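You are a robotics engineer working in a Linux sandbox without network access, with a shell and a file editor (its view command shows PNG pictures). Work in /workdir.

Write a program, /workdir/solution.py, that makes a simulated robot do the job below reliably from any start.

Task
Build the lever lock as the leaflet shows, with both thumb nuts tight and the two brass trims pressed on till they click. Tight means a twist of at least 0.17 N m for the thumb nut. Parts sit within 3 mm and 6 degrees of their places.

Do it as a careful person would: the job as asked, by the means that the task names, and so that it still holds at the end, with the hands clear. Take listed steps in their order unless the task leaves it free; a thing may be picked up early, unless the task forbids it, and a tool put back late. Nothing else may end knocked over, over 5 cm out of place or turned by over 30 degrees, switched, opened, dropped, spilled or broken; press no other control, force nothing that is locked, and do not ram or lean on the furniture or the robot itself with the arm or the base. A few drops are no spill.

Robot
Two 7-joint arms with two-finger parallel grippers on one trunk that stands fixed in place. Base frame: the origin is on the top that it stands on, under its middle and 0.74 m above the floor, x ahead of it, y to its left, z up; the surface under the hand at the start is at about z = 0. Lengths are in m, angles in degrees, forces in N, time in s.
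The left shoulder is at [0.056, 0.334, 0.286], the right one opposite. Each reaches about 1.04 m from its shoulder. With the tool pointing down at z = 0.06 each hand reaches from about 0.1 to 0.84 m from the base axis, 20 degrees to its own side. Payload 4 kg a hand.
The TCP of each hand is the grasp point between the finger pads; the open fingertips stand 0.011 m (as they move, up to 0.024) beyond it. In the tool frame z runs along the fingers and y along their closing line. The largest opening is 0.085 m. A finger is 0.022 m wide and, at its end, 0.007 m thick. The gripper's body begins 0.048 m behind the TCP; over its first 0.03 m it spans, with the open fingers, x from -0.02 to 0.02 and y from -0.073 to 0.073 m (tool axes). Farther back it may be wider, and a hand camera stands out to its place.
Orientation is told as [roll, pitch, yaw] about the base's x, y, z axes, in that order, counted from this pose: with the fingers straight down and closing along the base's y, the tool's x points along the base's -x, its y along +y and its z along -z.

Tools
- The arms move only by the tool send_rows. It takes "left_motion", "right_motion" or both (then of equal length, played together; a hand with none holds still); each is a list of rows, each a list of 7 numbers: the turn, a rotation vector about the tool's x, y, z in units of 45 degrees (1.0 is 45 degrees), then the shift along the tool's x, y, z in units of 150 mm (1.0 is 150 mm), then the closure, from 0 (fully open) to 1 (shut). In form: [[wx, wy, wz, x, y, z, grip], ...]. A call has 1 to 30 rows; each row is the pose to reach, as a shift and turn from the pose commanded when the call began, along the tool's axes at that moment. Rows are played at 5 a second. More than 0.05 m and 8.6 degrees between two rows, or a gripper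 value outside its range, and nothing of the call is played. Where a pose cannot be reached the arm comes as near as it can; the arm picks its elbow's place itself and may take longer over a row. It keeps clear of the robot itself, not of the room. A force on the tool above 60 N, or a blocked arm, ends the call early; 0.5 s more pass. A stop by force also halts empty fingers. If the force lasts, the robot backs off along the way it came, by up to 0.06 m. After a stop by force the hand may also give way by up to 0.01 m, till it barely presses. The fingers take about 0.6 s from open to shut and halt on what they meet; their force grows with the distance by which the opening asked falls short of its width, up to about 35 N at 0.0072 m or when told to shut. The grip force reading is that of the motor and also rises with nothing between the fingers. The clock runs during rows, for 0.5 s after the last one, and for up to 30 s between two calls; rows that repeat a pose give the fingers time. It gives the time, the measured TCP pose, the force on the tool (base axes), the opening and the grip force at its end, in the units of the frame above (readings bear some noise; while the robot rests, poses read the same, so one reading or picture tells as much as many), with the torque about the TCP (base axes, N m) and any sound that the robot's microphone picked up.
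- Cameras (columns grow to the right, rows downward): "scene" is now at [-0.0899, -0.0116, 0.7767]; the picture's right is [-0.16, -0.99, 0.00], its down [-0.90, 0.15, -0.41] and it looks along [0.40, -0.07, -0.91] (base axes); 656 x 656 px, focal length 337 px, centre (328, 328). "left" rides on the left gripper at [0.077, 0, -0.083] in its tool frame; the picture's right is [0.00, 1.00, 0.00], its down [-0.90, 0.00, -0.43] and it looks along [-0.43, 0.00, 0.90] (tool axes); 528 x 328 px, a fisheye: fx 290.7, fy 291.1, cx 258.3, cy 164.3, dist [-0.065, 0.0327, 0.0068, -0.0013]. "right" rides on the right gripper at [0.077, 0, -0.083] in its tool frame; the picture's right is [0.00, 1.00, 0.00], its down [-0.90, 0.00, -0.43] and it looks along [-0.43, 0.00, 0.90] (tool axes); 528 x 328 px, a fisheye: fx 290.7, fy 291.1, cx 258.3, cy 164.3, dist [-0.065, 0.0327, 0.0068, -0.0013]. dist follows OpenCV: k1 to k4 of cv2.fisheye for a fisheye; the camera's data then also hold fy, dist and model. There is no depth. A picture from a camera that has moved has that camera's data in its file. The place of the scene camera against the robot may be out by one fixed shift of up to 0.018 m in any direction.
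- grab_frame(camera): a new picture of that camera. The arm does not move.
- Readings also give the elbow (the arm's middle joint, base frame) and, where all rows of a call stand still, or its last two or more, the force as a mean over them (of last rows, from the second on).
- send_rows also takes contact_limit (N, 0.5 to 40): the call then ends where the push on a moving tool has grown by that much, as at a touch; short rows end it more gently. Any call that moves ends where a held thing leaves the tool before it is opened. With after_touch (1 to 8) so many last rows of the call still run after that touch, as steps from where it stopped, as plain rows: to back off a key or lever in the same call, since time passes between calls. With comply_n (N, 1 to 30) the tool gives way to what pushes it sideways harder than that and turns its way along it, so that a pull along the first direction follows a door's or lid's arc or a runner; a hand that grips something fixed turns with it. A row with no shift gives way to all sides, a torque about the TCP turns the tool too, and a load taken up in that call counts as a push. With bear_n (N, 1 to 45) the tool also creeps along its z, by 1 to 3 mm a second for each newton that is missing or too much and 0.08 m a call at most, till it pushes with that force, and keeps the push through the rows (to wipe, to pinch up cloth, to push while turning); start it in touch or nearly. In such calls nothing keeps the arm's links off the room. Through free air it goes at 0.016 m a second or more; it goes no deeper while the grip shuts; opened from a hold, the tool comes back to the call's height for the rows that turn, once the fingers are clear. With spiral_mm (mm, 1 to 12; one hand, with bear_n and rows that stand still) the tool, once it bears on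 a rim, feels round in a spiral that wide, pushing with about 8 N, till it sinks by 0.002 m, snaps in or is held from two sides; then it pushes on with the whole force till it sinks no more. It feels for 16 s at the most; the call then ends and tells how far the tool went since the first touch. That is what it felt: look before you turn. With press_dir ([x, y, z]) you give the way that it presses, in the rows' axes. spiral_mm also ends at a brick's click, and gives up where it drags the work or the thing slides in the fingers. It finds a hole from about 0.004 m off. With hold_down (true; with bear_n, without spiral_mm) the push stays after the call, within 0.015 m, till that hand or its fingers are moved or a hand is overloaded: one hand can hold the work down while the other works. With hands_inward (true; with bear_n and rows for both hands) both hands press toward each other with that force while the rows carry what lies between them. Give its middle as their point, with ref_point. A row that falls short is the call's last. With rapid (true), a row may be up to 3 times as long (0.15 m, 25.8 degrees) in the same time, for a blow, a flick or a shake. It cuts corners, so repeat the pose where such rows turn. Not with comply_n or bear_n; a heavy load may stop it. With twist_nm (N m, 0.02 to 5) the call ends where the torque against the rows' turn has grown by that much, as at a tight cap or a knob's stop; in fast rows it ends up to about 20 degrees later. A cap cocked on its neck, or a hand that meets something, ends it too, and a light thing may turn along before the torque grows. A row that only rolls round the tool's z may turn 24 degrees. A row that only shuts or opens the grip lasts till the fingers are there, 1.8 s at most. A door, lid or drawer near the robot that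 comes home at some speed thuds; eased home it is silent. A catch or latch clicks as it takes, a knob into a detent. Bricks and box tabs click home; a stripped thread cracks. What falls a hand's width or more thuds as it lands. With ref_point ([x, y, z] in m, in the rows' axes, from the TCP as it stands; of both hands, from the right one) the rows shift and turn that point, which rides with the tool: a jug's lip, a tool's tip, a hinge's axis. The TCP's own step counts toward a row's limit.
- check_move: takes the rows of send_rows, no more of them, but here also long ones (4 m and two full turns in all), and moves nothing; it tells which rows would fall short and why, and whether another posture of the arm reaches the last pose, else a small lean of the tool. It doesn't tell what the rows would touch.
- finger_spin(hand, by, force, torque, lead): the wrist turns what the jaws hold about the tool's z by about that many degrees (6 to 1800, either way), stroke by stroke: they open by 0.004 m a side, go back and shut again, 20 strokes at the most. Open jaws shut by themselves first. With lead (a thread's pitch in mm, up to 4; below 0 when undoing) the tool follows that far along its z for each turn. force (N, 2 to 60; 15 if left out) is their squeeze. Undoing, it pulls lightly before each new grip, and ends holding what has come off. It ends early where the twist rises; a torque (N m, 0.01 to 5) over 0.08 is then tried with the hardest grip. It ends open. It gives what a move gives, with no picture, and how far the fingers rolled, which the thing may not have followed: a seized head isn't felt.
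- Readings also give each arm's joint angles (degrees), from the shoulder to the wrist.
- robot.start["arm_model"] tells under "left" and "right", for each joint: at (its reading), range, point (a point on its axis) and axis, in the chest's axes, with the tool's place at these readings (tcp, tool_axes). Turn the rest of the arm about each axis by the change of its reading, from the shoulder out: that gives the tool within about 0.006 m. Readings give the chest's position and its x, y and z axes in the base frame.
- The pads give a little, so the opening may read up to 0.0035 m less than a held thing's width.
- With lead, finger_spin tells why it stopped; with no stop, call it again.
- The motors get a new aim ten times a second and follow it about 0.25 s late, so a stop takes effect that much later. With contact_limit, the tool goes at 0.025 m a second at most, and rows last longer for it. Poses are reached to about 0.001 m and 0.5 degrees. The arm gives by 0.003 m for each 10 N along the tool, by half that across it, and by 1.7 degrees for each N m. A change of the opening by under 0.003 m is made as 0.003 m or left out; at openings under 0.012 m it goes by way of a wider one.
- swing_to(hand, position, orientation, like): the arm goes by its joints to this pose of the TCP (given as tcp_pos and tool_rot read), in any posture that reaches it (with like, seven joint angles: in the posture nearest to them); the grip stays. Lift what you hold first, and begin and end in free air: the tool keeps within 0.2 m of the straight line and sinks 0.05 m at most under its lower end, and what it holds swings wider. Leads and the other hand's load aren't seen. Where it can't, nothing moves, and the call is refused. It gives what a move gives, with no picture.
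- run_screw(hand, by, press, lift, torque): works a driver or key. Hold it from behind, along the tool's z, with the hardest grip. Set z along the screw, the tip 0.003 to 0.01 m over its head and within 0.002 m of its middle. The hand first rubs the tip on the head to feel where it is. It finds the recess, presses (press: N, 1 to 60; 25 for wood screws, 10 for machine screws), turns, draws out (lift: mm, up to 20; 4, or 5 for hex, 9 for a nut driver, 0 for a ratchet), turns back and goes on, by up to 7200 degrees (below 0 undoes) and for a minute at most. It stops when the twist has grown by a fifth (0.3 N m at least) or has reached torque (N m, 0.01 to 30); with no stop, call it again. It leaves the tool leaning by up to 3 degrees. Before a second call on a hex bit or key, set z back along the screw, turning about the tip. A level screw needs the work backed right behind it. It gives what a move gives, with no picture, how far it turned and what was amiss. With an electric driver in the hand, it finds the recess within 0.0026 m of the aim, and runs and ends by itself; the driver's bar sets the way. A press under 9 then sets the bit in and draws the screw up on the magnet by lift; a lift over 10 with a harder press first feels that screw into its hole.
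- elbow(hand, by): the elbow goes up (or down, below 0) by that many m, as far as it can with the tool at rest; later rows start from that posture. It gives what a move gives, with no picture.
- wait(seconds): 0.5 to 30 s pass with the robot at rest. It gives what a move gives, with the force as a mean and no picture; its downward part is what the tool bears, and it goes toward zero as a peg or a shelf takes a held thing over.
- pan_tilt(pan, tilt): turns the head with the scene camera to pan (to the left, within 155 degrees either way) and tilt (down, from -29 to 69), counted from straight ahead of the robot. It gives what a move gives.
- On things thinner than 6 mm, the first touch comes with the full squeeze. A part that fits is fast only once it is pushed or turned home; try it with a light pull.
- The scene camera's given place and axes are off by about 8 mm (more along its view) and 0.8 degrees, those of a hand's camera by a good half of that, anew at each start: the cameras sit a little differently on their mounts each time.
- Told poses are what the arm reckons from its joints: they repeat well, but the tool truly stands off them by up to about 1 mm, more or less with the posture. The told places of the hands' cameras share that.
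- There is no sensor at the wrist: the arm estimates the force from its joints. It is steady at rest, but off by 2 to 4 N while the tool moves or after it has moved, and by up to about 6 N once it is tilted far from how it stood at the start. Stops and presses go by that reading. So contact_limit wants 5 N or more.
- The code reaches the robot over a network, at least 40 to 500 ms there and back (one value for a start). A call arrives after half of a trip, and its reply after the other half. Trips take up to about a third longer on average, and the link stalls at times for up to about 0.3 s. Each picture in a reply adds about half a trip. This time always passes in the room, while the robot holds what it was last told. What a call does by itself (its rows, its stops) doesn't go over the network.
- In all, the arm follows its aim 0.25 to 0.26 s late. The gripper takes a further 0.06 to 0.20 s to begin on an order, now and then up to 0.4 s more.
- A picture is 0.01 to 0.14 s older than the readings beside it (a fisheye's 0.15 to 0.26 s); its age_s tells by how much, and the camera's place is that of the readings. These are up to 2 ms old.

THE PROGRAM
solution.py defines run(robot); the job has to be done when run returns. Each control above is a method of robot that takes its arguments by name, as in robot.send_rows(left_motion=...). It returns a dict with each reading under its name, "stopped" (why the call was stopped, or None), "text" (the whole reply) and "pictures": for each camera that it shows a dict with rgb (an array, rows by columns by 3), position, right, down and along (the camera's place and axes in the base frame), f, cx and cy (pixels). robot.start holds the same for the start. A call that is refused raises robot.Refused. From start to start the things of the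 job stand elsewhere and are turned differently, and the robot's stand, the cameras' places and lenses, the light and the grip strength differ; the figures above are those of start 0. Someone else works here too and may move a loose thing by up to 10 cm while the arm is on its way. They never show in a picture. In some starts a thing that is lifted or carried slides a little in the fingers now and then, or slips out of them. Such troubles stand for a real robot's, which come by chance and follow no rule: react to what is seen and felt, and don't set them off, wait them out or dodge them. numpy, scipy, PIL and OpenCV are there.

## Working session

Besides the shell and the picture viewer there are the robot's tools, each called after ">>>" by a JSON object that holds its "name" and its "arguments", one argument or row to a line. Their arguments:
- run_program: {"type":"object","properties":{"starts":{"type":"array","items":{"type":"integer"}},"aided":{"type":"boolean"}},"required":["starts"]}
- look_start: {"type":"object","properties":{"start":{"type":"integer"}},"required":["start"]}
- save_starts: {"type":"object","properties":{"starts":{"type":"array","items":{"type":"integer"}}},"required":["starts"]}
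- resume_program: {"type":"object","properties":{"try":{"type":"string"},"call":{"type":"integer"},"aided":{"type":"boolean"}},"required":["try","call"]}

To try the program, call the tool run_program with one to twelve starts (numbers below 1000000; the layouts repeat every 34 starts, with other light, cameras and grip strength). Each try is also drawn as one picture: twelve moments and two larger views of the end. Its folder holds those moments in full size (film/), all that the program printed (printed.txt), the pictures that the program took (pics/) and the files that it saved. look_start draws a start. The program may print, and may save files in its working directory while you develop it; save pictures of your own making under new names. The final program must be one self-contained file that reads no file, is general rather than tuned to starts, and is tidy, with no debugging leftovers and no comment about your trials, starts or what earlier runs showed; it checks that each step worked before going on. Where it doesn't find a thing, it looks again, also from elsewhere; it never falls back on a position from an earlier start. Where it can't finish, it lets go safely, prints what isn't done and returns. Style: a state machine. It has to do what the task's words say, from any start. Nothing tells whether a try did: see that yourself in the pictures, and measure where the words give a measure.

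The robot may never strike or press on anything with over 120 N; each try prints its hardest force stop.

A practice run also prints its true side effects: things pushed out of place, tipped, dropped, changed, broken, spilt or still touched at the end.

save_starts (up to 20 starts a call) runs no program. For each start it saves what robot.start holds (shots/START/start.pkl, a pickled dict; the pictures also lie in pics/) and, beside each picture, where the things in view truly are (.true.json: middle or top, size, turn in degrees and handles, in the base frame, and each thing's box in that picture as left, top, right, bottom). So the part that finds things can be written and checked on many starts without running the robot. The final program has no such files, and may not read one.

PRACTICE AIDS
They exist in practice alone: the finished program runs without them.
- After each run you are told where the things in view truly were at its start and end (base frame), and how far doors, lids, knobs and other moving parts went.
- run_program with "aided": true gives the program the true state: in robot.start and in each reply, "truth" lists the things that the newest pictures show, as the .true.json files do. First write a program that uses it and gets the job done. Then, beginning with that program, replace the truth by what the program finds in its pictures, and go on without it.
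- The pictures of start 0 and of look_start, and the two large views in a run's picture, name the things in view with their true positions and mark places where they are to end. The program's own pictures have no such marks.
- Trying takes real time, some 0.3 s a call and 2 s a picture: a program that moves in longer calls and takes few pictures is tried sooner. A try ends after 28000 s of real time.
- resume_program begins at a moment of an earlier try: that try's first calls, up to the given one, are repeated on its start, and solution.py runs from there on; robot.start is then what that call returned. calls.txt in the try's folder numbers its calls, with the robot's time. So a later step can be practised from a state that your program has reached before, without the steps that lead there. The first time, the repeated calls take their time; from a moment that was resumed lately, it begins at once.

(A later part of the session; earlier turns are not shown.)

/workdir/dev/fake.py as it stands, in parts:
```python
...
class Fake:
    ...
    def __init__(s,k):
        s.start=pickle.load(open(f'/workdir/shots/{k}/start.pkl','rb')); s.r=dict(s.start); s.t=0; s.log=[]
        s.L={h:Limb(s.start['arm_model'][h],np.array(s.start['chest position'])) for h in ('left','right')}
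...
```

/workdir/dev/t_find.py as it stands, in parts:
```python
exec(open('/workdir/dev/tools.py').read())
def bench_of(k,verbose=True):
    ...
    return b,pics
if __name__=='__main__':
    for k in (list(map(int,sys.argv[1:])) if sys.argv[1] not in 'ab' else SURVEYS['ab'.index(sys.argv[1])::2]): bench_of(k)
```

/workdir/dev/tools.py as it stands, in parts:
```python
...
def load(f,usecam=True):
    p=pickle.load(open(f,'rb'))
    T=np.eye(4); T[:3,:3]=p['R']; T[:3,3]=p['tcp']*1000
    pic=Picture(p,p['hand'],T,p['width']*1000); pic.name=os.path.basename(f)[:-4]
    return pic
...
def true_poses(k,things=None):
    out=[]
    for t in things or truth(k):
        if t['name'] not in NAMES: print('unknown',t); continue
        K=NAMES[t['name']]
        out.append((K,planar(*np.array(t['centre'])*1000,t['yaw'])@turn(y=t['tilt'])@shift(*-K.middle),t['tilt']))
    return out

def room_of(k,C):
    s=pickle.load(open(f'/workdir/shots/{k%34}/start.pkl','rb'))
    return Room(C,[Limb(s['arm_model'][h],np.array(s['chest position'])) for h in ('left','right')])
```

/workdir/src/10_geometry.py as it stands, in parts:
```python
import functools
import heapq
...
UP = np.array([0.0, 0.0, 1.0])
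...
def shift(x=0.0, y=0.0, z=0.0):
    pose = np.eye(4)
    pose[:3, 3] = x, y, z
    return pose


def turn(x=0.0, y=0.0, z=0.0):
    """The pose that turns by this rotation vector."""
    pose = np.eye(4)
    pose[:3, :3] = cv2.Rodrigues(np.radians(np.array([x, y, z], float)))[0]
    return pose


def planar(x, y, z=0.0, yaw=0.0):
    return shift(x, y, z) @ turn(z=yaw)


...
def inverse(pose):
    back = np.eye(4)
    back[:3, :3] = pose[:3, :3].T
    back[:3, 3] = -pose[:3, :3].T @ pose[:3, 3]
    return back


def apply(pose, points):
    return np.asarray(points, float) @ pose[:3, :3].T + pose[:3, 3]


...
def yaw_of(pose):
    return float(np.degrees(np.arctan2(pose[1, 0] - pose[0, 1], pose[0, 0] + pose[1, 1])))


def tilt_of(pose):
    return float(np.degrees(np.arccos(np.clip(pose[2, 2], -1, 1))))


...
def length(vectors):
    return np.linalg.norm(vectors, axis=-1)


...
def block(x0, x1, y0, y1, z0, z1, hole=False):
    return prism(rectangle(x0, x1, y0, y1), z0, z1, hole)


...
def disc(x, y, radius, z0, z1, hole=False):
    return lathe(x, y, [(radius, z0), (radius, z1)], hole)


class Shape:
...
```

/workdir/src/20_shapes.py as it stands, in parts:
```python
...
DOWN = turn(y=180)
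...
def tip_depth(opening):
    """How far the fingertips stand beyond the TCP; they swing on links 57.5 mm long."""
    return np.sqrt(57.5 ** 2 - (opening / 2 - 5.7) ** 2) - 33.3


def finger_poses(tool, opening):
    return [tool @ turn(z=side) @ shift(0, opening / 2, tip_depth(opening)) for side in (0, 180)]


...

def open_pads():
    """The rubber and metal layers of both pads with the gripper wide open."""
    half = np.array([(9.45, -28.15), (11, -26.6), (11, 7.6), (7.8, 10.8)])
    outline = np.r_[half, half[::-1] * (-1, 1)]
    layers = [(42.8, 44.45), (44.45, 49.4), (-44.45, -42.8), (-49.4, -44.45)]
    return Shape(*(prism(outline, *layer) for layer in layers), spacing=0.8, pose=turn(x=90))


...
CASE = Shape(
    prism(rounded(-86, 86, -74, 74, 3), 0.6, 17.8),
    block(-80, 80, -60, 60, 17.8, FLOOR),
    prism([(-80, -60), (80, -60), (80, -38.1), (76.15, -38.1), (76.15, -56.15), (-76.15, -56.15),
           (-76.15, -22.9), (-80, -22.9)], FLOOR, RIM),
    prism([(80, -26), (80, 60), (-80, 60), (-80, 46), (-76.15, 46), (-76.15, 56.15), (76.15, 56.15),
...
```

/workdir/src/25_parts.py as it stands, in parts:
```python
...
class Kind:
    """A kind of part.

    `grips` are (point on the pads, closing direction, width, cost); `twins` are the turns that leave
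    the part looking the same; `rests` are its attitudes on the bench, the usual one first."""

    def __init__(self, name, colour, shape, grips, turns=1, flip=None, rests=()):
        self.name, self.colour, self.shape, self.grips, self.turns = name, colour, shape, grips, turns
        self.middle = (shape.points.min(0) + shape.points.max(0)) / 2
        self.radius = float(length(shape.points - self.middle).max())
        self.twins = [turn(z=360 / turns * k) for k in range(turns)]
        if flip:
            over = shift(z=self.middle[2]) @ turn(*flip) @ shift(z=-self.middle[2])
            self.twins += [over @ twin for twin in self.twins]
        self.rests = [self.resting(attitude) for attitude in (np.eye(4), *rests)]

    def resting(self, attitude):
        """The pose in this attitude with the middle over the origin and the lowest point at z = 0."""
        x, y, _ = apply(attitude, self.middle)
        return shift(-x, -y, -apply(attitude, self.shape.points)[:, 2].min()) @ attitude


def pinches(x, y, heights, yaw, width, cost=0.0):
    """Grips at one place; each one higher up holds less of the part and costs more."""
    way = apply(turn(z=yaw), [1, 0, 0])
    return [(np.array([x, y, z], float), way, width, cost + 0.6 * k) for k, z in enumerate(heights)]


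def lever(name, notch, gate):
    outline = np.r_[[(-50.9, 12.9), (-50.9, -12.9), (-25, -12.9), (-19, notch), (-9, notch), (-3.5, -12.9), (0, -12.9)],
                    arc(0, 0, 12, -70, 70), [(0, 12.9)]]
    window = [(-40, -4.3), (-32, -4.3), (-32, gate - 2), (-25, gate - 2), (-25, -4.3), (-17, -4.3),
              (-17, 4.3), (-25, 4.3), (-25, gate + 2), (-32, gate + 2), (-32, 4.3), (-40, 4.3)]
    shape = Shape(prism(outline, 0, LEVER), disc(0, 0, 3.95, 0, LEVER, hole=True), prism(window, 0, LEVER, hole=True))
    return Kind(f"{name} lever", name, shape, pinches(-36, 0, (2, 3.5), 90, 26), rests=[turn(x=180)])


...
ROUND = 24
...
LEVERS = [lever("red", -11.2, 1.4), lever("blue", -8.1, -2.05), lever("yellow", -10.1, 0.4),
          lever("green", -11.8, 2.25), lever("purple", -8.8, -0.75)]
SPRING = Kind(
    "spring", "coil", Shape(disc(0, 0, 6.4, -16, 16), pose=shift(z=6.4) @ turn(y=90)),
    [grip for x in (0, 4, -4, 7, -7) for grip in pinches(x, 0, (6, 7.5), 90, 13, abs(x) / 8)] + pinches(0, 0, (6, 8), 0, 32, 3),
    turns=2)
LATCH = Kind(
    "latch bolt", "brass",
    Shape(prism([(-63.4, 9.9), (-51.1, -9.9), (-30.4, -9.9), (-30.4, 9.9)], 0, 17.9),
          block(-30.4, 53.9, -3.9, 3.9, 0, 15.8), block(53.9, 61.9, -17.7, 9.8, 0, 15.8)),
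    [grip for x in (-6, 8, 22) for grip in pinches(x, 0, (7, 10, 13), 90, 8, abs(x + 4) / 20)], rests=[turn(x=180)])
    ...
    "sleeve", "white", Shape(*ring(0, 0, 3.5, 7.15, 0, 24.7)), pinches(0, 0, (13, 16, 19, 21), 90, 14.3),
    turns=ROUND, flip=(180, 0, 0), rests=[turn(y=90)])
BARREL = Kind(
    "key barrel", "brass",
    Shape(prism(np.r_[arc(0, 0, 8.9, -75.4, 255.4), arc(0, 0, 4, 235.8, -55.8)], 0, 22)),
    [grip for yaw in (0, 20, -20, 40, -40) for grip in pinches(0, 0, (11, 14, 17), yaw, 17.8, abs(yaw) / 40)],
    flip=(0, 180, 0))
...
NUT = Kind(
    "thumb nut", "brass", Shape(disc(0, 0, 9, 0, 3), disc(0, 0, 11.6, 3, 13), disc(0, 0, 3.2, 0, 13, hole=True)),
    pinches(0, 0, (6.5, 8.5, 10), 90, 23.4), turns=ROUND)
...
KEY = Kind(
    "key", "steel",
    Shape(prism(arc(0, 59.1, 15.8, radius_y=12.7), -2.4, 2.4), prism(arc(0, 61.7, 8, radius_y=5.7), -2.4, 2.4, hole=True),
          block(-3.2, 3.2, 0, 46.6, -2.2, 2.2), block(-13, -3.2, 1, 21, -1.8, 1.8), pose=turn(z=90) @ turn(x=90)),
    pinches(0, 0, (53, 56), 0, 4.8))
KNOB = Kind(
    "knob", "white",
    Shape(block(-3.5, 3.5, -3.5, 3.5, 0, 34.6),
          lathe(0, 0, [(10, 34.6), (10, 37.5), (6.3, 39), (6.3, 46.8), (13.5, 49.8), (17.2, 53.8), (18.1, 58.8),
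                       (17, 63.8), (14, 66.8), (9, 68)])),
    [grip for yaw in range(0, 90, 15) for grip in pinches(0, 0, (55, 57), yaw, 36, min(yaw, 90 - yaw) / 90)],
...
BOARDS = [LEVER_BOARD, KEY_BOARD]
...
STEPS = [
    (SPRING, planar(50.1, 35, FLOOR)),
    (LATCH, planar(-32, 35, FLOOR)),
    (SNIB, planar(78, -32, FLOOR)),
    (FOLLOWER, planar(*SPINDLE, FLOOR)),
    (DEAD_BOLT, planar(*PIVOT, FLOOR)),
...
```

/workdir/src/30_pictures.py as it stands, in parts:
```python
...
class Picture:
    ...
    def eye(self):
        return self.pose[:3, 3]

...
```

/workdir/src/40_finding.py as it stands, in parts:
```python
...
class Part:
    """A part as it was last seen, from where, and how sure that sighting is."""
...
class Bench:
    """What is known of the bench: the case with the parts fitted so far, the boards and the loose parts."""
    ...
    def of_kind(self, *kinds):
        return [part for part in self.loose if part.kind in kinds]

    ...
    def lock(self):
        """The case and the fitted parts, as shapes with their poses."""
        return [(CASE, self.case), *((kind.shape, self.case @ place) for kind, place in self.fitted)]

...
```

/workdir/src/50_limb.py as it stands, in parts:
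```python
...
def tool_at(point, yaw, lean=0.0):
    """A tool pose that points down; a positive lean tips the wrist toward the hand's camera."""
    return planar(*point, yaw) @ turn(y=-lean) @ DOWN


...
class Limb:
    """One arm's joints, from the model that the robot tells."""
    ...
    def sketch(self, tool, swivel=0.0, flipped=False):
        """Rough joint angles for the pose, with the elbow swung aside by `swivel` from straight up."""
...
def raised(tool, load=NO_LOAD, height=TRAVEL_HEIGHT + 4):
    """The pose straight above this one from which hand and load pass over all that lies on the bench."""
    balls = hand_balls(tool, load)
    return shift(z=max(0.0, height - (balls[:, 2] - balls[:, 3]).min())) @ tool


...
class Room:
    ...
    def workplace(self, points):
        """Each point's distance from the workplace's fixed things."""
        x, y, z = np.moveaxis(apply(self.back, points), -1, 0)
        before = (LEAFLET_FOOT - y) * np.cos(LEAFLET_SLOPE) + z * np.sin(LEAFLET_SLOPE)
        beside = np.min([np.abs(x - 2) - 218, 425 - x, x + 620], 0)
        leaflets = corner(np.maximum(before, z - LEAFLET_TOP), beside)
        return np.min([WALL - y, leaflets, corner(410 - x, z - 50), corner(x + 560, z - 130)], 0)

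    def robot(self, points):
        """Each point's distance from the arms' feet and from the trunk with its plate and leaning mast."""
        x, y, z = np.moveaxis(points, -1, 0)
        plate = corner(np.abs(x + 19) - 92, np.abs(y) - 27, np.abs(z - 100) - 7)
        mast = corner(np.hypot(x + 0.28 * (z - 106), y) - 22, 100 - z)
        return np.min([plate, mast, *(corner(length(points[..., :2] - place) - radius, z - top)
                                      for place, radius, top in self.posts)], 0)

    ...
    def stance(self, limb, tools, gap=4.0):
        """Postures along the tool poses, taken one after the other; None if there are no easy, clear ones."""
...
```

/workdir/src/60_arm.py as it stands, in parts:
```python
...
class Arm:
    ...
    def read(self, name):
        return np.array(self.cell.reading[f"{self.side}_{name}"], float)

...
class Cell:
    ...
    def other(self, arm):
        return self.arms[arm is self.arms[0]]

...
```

View /workdir/v/a.png

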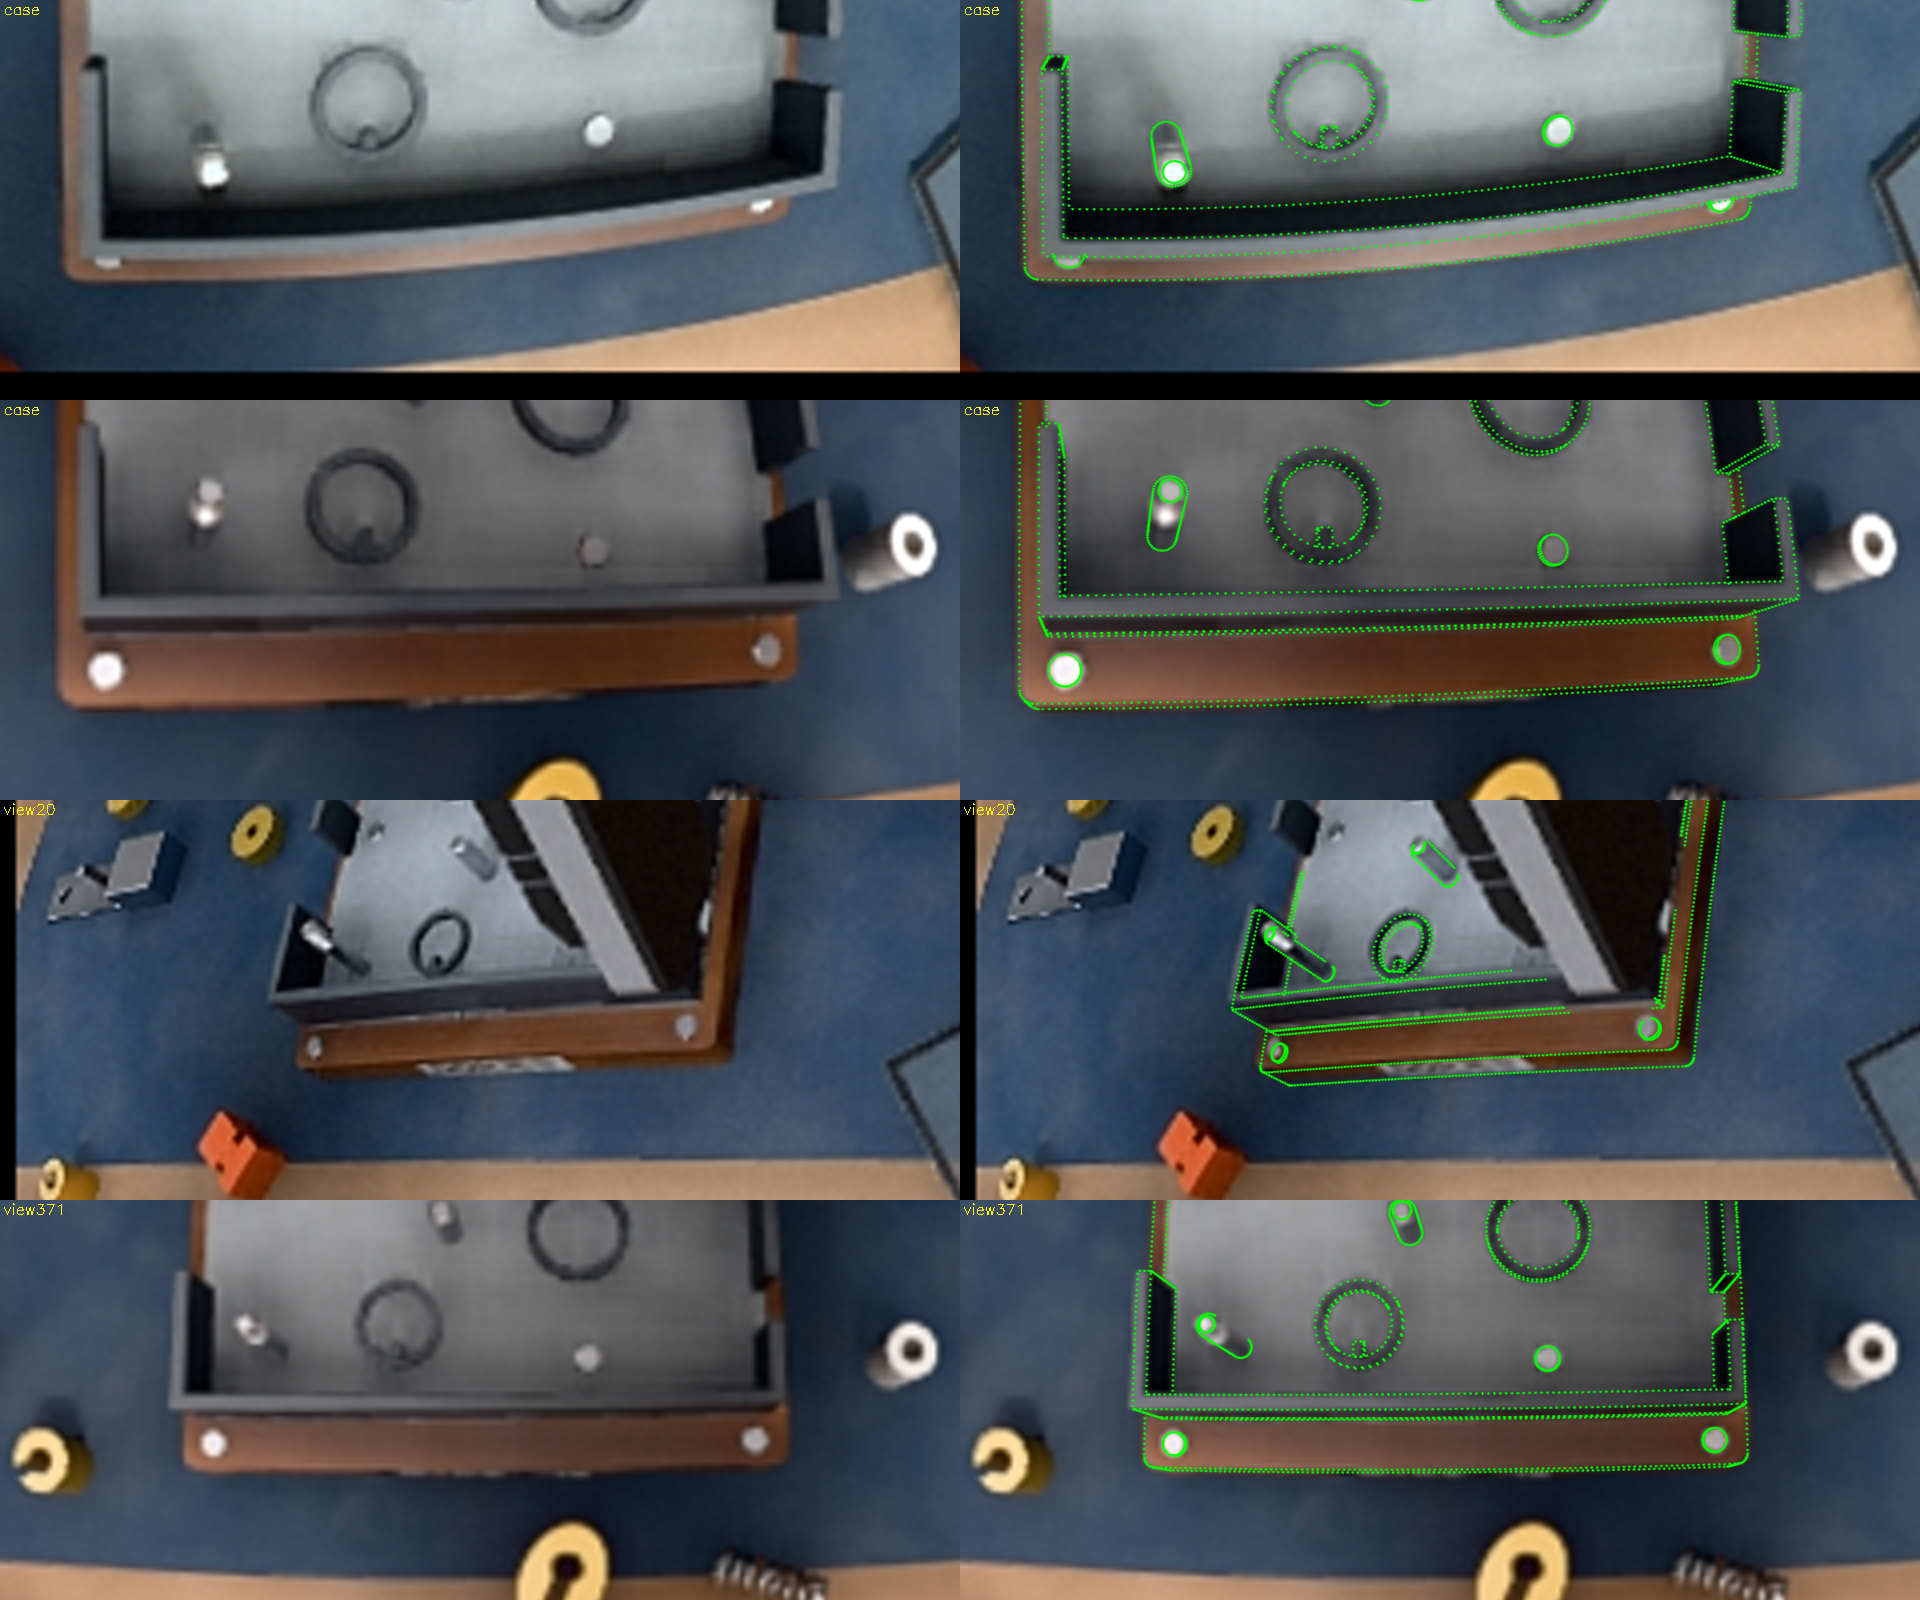

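```bash
cd /workdir
python - <<'E'
s=open('/workdir/src/20_shapes.py').read()
s=s.replace('''def open_pads():''','''# The same finger and the rest of the hand as they are: what they may touch.
FINGER_BODY = Shape(block(-8, 8, 0, 3.7, -3, 0), block(-8, 8, 3.7, 7.5, -3, 0), block(-11, 11, 0, 7.5, -38, -3),
                    block(-7.5, 7.5, 7.5, 13.5, -40, -6), block(-19.5, 19.5, -4, 33, -60, -40), spacing=3)
HAND_BODY = Shape(block(-20, 20, -45, 45, -60, -49), block(-20, 20, -8, 8, -60, -49), disc(0, 0, 38, -133, -70),
                  block(30, 99, -14, 14, -115, -83), block(-56, -30, -17, 17, -121, -83),
                  block(30, 84, -46, 46, -175, -132), spacing=8)


@functools.cache
def hand_points(*openings):
    """Points on the hand, with its fingers at each of these openings."""
    fingers = [apply(pose, FINGER_BODY.points) for opening in openings for pose in finger_poses(np.eye(4), opening)]
    return np.concatenate([HAND_BODY.points, *fingers])


def open_pads():''')
open('/workdir/src/20_shapes.py','w').write(s)
s=open('/workdir/src/25_parts.py').read()
s=s.replace('''    the part looking the same; `rests` are its attitudes on the bench, the usual one first."""

    def __init__(self, name, colour, shape, grips, turns=1, flip=None, rests=()):
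        self.name, self.colour, self.shape, self.grips, self.turns = name, colour, shape, grips, turns
''','''    the part looking the same; `rests` are its attitudes on the bench, the usual one first; `drop` is
    how far over its seat it is let go, where the fingers cannot follow it down."""

    def __init__(self, name, colour, shape, grips, turns=1, flip=None, rests=(), drop=0.0):
        self.name, self.colour, self.shape, self.grips, self.turns, self.drop = name, colour, shape, grips, turns, drop
''')
s=s.replace("(point on the pads, closing direction, width, cost)","(point 5 mm up the pads, closing direction, width, cost)")
s=s.replace('''    way = apply(turn(z=yaw), [1, 0, 0])
    return [(np.array([x, y, z], float), way, width, cost + 0.6 * k) for k, z in enumerate(heights)]''','''    return [((x, y, z), yaw, width, cost + 0.6 * k) for k, z in enumerate(heights)]''')
s=s.replace("pinches(-36, 0, (2, 3.5), 90, 26), rests=[turn(x=180)])","pinches(-36, 0, (2, 3.5, 5), 90, 26), rests=[turn(x=180)], drop=2.5)")
s=s.replace('''    turns=2)
LATCH''','''    turns=2, drop=3)
LATCH''')
open('/workdir/src/25_parts.py','w').write(s)
E
cat > src/70_planning.py <<'E'


# ----------------------------------------------------------------------------------------------
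# Choosing how to hold a part so that it can be both taken and put in its place
# ----------------------------------------------------------------------------------------------

class Relief:
    """The heights of the things round a spot, each widened by a margin."""

    CELL, HALF = 0.5, 150

    def __init__(self, centre, things):
        self.corner, size = centre[:2] - self.HALF, int(2 * self.HALF / self.CELL)
        outlines = []
        for shape, pose in things:
            pose = pose @ inverse(shape.drawn)
            for rings, hole in shape.solids:
                rings = apply(pose, rings)
                for band in zip(rings, rings[1:] * (not hole)) if not hole else ():
                    cells = np.round((np.array(band)[..., :2] - self.corner) / self.CELL * 16).astype(np.int32)
                    flat = cells if abs(pose[2, 2]) > 0.99 else [cv2.convexHull(cells.reshape(-1, 2))]
                    outlines += [(np.array(band)[..., 2].max(), outline) for outline in flat]
        self.maps = {0: np.zeros((size, size), np.float32)}
        for height, outline in sorted(outlines, key=lambda item: item[0]):
            cv2.fillPoly(self.maps[0], [outline], float(height), shift=4)

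    def headroom(self, points, margin=0):
        """How far the points could sink before one of them meets something."""
        if margin not in self.maps:
            side = 2 * round(margin / self.CELL) + 1
            self.maps[margin] = cv2.dilate(self.maps[0], cv2.getStructuringElement(cv2.MORPH_ELLIPSE, (side, side)))
        cells = np.clip(((points[:, :2] - self.corner) / self.CELL + 0.5).astype(int), 0, len(self.maps[0]) - 1)
        return float((points[:, 2] - self.maps[margin][cells[:, 1], cells[:, 0]]).min())


Hold = collections.namedtuple("Hold", "tool width cost")
Stand = collections.namedtuple("Stand", "cost tool opening pose")
Plan = collections.namedtuple("Plan", "cost arm hold take put")


@functools.cache
def holds_of(kind):
    """All ways to hold the part, each with the tool's pose in the part's axes."""
    return [Hold(tool_at(point, yaw + side, lean) @ shift(z=5 - tip_depth(width)), width, cost)
            for point, yaw, width, cost in kind.grips for side in (-90, 90)[:1 + (kind.turns % 2)]
            for lean in (0, *(sign * lean for lean in (5, 10, 15, 20, *range(28, 180, 8)) for sign in (1, -1)))]


def slant(tool):
    return 180 - tilt_of(tool)


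class Site:
    """A pose at which a part is to be taken or put, among the things round it."""

    STEEPEST = 55

    def __init__(self, room, kind, pose, things, steepest=STEEPEST):
        self.room, self.kind, self.pose, self.steepest = room, kind, pose, steepest
        self.around, self.own = (Relief(apply(pose, kind.middle), some) for some in (things, [(kind.shape, pose)]))
        self.poses, self.known = pose @ np.array(kind.twins), {}

    def slants(self, hold):
        """For each of the part's twin poses the tool's pose, and its slant if that is allowed."""
        tools = self.poses @ hold.tool
        slants = np.degrees(np.arccos(np.clip(-tools[:, 2, 2], -1, 1)))
        return tools, np.where((slants <= self.steepest) & (np.abs(tools[:, 2, 1]) < 0.26), slants, np.inf)

    def fingers(self, tool, width):
        """The cost of the cramped room that the fingers have here, and how far to open them; None if they have none."""
        if self.own.headroom(apply(tool, hand_points(width + 2))) < 0:
            return None
        for cost, spare, margin in ((0, 10, 3), (0.3, 6, 2.5), (0.8, 4.5, 1.5), (2, 4, 0.5)):
            points = apply(tool, hand_points(width, width + spare))
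            if self.around.headroom(points, margin) > 0.4 and self.own.headroom(points[-2 * len(FINGER_BODY.points):]) > 0:
                rising = points[::7] + np.array([0, 50, 100])[:, None, None] * UP
                if min(self.room.workplace(rising).min(), self.room.robot(rising).min() - 3) > margin:
                    return cost, width + spare
        return None

    def stand(self, arm, hold):
        """The best way for this arm to stand here with this hold; None if there is none."""
        key = arm.side, id(hold)
        if key not in self.known:
            options = []
            for pose, tool, slanted in zip(self.poses, *self.slants(hold)):
                bend = arm.limb.bend(tool) if np.isfinite(slanted) else 0
                room = self.fingers(tool, hold.width) if 22 < bend < 146 else None
                if room:
                    ease = max(0, 45 - bend) / 15 + max(0, bend - 135) / 10 + abs(arm.limb.sketch(tool)[6]) / 400
                    options.append(Stand(room[0] + ease + slanted / 12, tool, room[1], pose))
            reached = (option for option in sorted(options, key=lambda option: option.cost)
                       if self.room.stance(arm.limb, [raised(option.tool, load_of(self.kind, inverse(hold.tool))), option.tool]))
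            self.known[key] = next(reached, None)
        return self.known[key]


def load_of(kind, held):
    """Balls round a part that is held in this pose of the tool's axes."""
    box = np.array(list(itertools.product(*np.linspace(kind.shape.points.min(0), kind.shape.points.max(0), 3).T)))
    return np.c_[apply(held, box), np.full(len(box), 4)]


def best_plan(arms, here, there, limit=np.inf):
    """The cheapest way for one arm to bring the part from one site to the other; None if there is none."""
    best = None
    floors = [(hold.cost + sum(site.slants(hold)[1].min() for site in (here, there)) / 12, hold) for hold in holds_of(here.kind)]
    for floor, hold in sorted(floors, key=lambda item: item[0]):
        if floor >= limit:
            break
        for arm in arms:
            put = there.stand(arm, hold)
            take = put and here.stand(arm, hold)
            if take and hold.cost + take.cost + put.cost < limit:
                limit = hold.cost + take.cost + put.cost
                best = Plan(limit, arm, hold, take, put)
    return best


class Planner:
    def __init__(self, cell, bench):
        self.arms, self.bench = cell.arms, bench

    def site(self, part, pose, steepest=Site.STEEPEST):
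        others = [(other.kind.shape, other.pose) for other in self.bench.loose if other is not part]
        return Site(self.bench.room, part.kind, pose, self.bench.lock() + others, steepest)

    def free_spots(self, part):
        """Places on the bench where the part can be set down, those with most room and nearest the case first."""
        spots = apply(self.bench.case, np.array(list(itertools.product(range(-400, 341, 30), range(-280, 181, 30), [0]))))
        things = [apply(self.bench.case, CASE.points[::5]), *(other.points for other in self.bench.loose if other is not part)]
        room = self.bench.room
        gaps = np.min([cdist(spots[:, :2], np.concatenate(things)[:, :2]).min(1), room.workplace(spots),
                       room.robot(spots + 100 * UP) - 40], 0) - part.kind.radius
        covered = [Delaunay(points[:, :2]).find_simplex(spots[:, :2]) >= 0 for points in things]
        costs = length(spots - self.bench.case[:3, 3]) - 5 * np.minimum(gaps, 50)
        kept = np.zeros((0, 3))
        for index in np.argsort(costs):
            if gaps[index] > 12 and not np.any(covered, 0)[index] and np.all(length(kept - spots[index]) > 80):
                kept = np.r_[kept, spots[index, None]]
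        return kept

    def plan(self, part, goal, steepest=Site.STEEPEST):
        """How to bring the part to its goal, or else to a stop on the way; and whether it is the goal."""
        here, there = self.site(part, part.pose), self.site(part, goal, steepest)
        direct = best_plan(self.arms, here, there)
        best, limit = (direct, True), direct.cost - 5 if direct else np.inf
        for count, spot in enumerate(self.free_spots(part)):
            if limit < 2 or (count > 2 and best[0]):
                break
            for rest, yaw in itertools.product(part.kind.rests, range(0, 360, 45)):
                if abs(rest[2, 2]) > 0.99 and yaw >= 360 / part.kind.turns:
                    continue
                stop = self.site(part, planar(*spot, yaw) @ rest)
                second = best_plan(self.arms, stop, there, limit)
                first = second and best_plan(self.arms, here, stop, limit - second.cost)
                if first:
                    best, limit = (first, False), first.cost + second.cost - 1
        return best
E
sed -i 's/^import functools/import collections\nimport functools/' src/10_geometry.py
sed -i 's/for band in zip(rings, rings\[1:\] \* (not hole)) if not hole else ():/for band in () if hole else zip(rings, rings[1:]):/' src/70_planning.py
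cat > dev/t_plan.py <<'E'
exec(open('/workdir/dev/tools.py').read())
KINDS={K.name:K for K in [s[0] for s in STEPS]+BOARDS}
class A: pass
def setup(k):
    d=pickle.load(open(f'/workdir/dev/bench/{k}.pkl','rb')); C=d['case']; b=Bench(C,room_of(k,C))
    b.loose=[Part(KINDS[n],T,w) for n,T,w,_ in d['loose']]
    for K,T,t in true_poses(k):
        if K in (SPRING,BARREL,KEY) or (K is KNOB and t<5) or K in LEVERS:
            T=shift(z=-apply(T,K.shape.points)[:,2].min())@T if apply(T,K.shape.points)[:,2].min()<2 else T
            b.loose=[p for p in b.loose if p.kind is not K]+[Part(K,T)]
    s=pickle.load(open(f'/workdir/shots/{k}/start.pkl','rb')); c=A(); c.arms=[]
    for h in ('left','right'):
        a=A(); a.side=h; a.limb=Limb(s['arm_model'][h],np.array(s['chest position'])); c.arms.append(a)
    return c,b
if __name__=='__main__':
  for k in (list(map(int,sys.argv[1:])) if sys.argv[1] not in 'ab' else range('ab'.index(sys.argv[1]),34,2)):
    c,b=setup(k); P=Planner(c,b); out=[]; t0=time.time()
    for K,G in STEPS:
        parts=b.of_kind(K)
        if parts:
            p=parts[0]; txt=''
            for _ in range(3):
                pl,direct=P.plan(p,b.case@shift(z=K.drop)@G,0.1 if K is NUT and os.environ.get('N') else 55)
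                if pl is None: txt+='NONE'; break
                txt+='%s%.0f/%.0f'%(pl.arm.side[0],pl.cost,slant(pl.put.tool))
                if direct: break
                txt+='>'; p.pose=pl.put.pose
            if 'NONE' in txt or '>' in txt or pl.cost>3.5 or len(sys.argv)<3 and sys.argv[1] not in 'ab': out.append(K.name.replace(' lever','')+':'+txt)
            b.loose.remove(p)
        b.fitted.append((K,G))
    print(k,'%.0fs'%(time.time()-t0),*out,flush=True)
E
export OMP_NUM_THREADS=1; (timeout 500 python dev/t_plan.py 0 & timeout 500 python dev/t_plan.py 2; wait)
```

```text
2 21s spring:NONE latch bolt:l7/15 snib:l4/16 follower:l1/0>r0/0 dead bolt:l7/15 red:r5/15 blue:r3/10 yellow:NONE green:NONE purple:r4/10 sleeve:NONE sleeve:r1/0 key barrel:l2/5>r3/8 clear plate:r2/5 thumb nut:l4/15 thumb nut:l3/10 oval trim:l7/15>r6/5 round trim:l2/5>r1/0 key:l3/15 knob:r0/0
0 24s spring:NONE latch bolt:r4/0 snib:l0/0 follower:r2/0 dead bolt:r3/0 red:l2/0 blue:l2/0 yellow:l2/0 green:l2/0 purple:l2/0 sleeve:NONE sleeve:l1/0 key barrel:l1/0 clear plate:l1/0 thumb nut:l0/0 thumb nut:r0/0 oval trim:l4/0 round trim:l1/0 key:r0/0 knob:r1/0>l7/28
```

```bash
cd /workdir && python - <<'E'
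s=open('/workdir/src/25_parts.py').read()
s=s.replace("pinches(x, 0, (6, 7.5), 90, 13, abs(x) / 8)","pinches(x, 0, (5.6, 7, 8.5), 90, 12.8, abs(x) / 8)")
s=s.replace("turns=ROUND, flip=(180, 0, 0), rests=[turn(y=90)])","turns=ROUND, flip=(180, 0, 0), rests=[turn(y=90)], drop=10)")
open('/workdir/src/25_parts.py','w').write(s)
s=open('/workdir/src/70_planning.py').read()
s=s.replace("(0.8, 4.5, 1.5), (2, 4, 0.5)):","(0.8, 4.5, 1.5), (1.6, 4, 0.5), (3, 2, 0)):")
s=s.replace("hand_points(width + 2))) < 0","hand_points(width + 1.5))) < 0")
open('/workdir/src/70_planning.py','w').write(s)
E
cat > /tmp/a.py <<'E'
__name__='x'
exec(open('/workdir/dev/t_plan.py').read())
c,b=setup(2); P=Planner(c,b)
K=LEVERS[2]; p=b.of_kind(K)[0]; print(p.middle,[a.limb.shoulder for a in c.arms]); S=P.site(p,p.pose)
for h in holds_of(K):
    tools,sl=S.slants(h)
    if np.isfinite(sl[0]) and h.cost==0: print(round(sl[0]),round(yaw_of(tools[0]@DOWN)),S.fingers(tools[0],h.width),[round(a.limb.bend(tools[0])) for a in c.arms],[S.stand(a,h) is not None for a in c.arms])
E
python /tmp/a.py; export OMP_NUM_THREADS=1; (timeout 500 python dev/t_plan.py 0 & timeout 500 python dev/t_plan.py 2; wait)
```

```text
[415. 428.  18.] [array([ 59.8, 330. , 285.7]), array([  59.8, -330. ,  285.7])]
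0 -89 (0, 36) [120, 0] [True, False]
5 -89 (0, 36) [119, 0] [True, False]
5 -89 (0, 36) [122, 0] [True, False]
10 -89 (0, 36) [117, 0] [True, False]
10 -89 (0, 36) [123, 0] [True, False]
15 -89 (0, 36) [114, 0] [True, False]
15 -89 (0, 36) [123, 0] [True, False]
20 -89 (0, 36) [112, 0] [True, False]
20 -89 (0, 36) [124, 0] [True, False]
28 -89 (0, 36) [107, 0] [True, False]
28 -89 (0, 36) [123, 26] [True, False]
36 -89 (0, 36) [103, 0] [True, False]
36 -89 (0, 36) [122, 44] [True, True]
44 -89 (0, 36) [97, 0] [True, False]
44 -89 (0, 36) [120, 55] [True, True]
52 -89 None [92, 0] [False, False]
52 -89 None [117, 62] [False, False]
0 91 (0, 36) [120, 0] [True, False]
5 91 (0, 36) [122, 0] [True, False]
5 91 (0, 36) [119, 0] [True, False]
10 91 (0, 36) [123, 0] [True, False]
10 91 (0, 36) [117, 0] [True, False]
15 91 (0, 36) [123, 0] [True, False]
15 91 (0, 36) [114, 0] [True, False]
20 91 (0, 36) [124, 0] [True, False]
20 91 (0, 36) [112, 0] [True, False]
28 91 (0, 36) [123, 26] [True, False]
28 91 (0, 36) [107, 0] [True, False]
36 91 (0, 36) [122, 44] [True, True]
36 91 (0, 36) [103, 0] [True, False]
44 91 (0, 36) [120, 55] [True, True]
44 91 (0, 36) [97, 0] [True, False]
52 91 None [117, 62] [False, False]
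52 91 None [92, 0] [False, False]
2 24s spring:NONE latch bolt:l6/15 snib:l4/16 follower:l1/0>r0/0 dead bolt:l7/15 red:r5/15 blue:r3/10 yellow:NONE green:NONE purple:r4/10 sleeve:r4/10 sleeve:r0/0 key barrel:l2/5>r3/8 clear plate:r2/5 thumb nut:l4/15 thumb nut:l3/10 oval trim:l7/15>r6/5 round trim:l2/5>r1/0 key:l3/15 knob:r0/0
0 27s spring:NONE latch bolt:r3/0 snib:l0/0 follower:r2/0 dead bolt:r3/0 red:l2/0 blue:l2/0 yellow:l2/0 green:l2/0 purple:l2/0 sleeve:r2/0 sleeve:l0/0 key barrel:l1/0 clear plate:l1/0 thumb nut:l0/0 thumb nut:r0/0 oval trim:l4/0 round trim:l1/0 key:r0/0 knob:r1/0>l7/28
```

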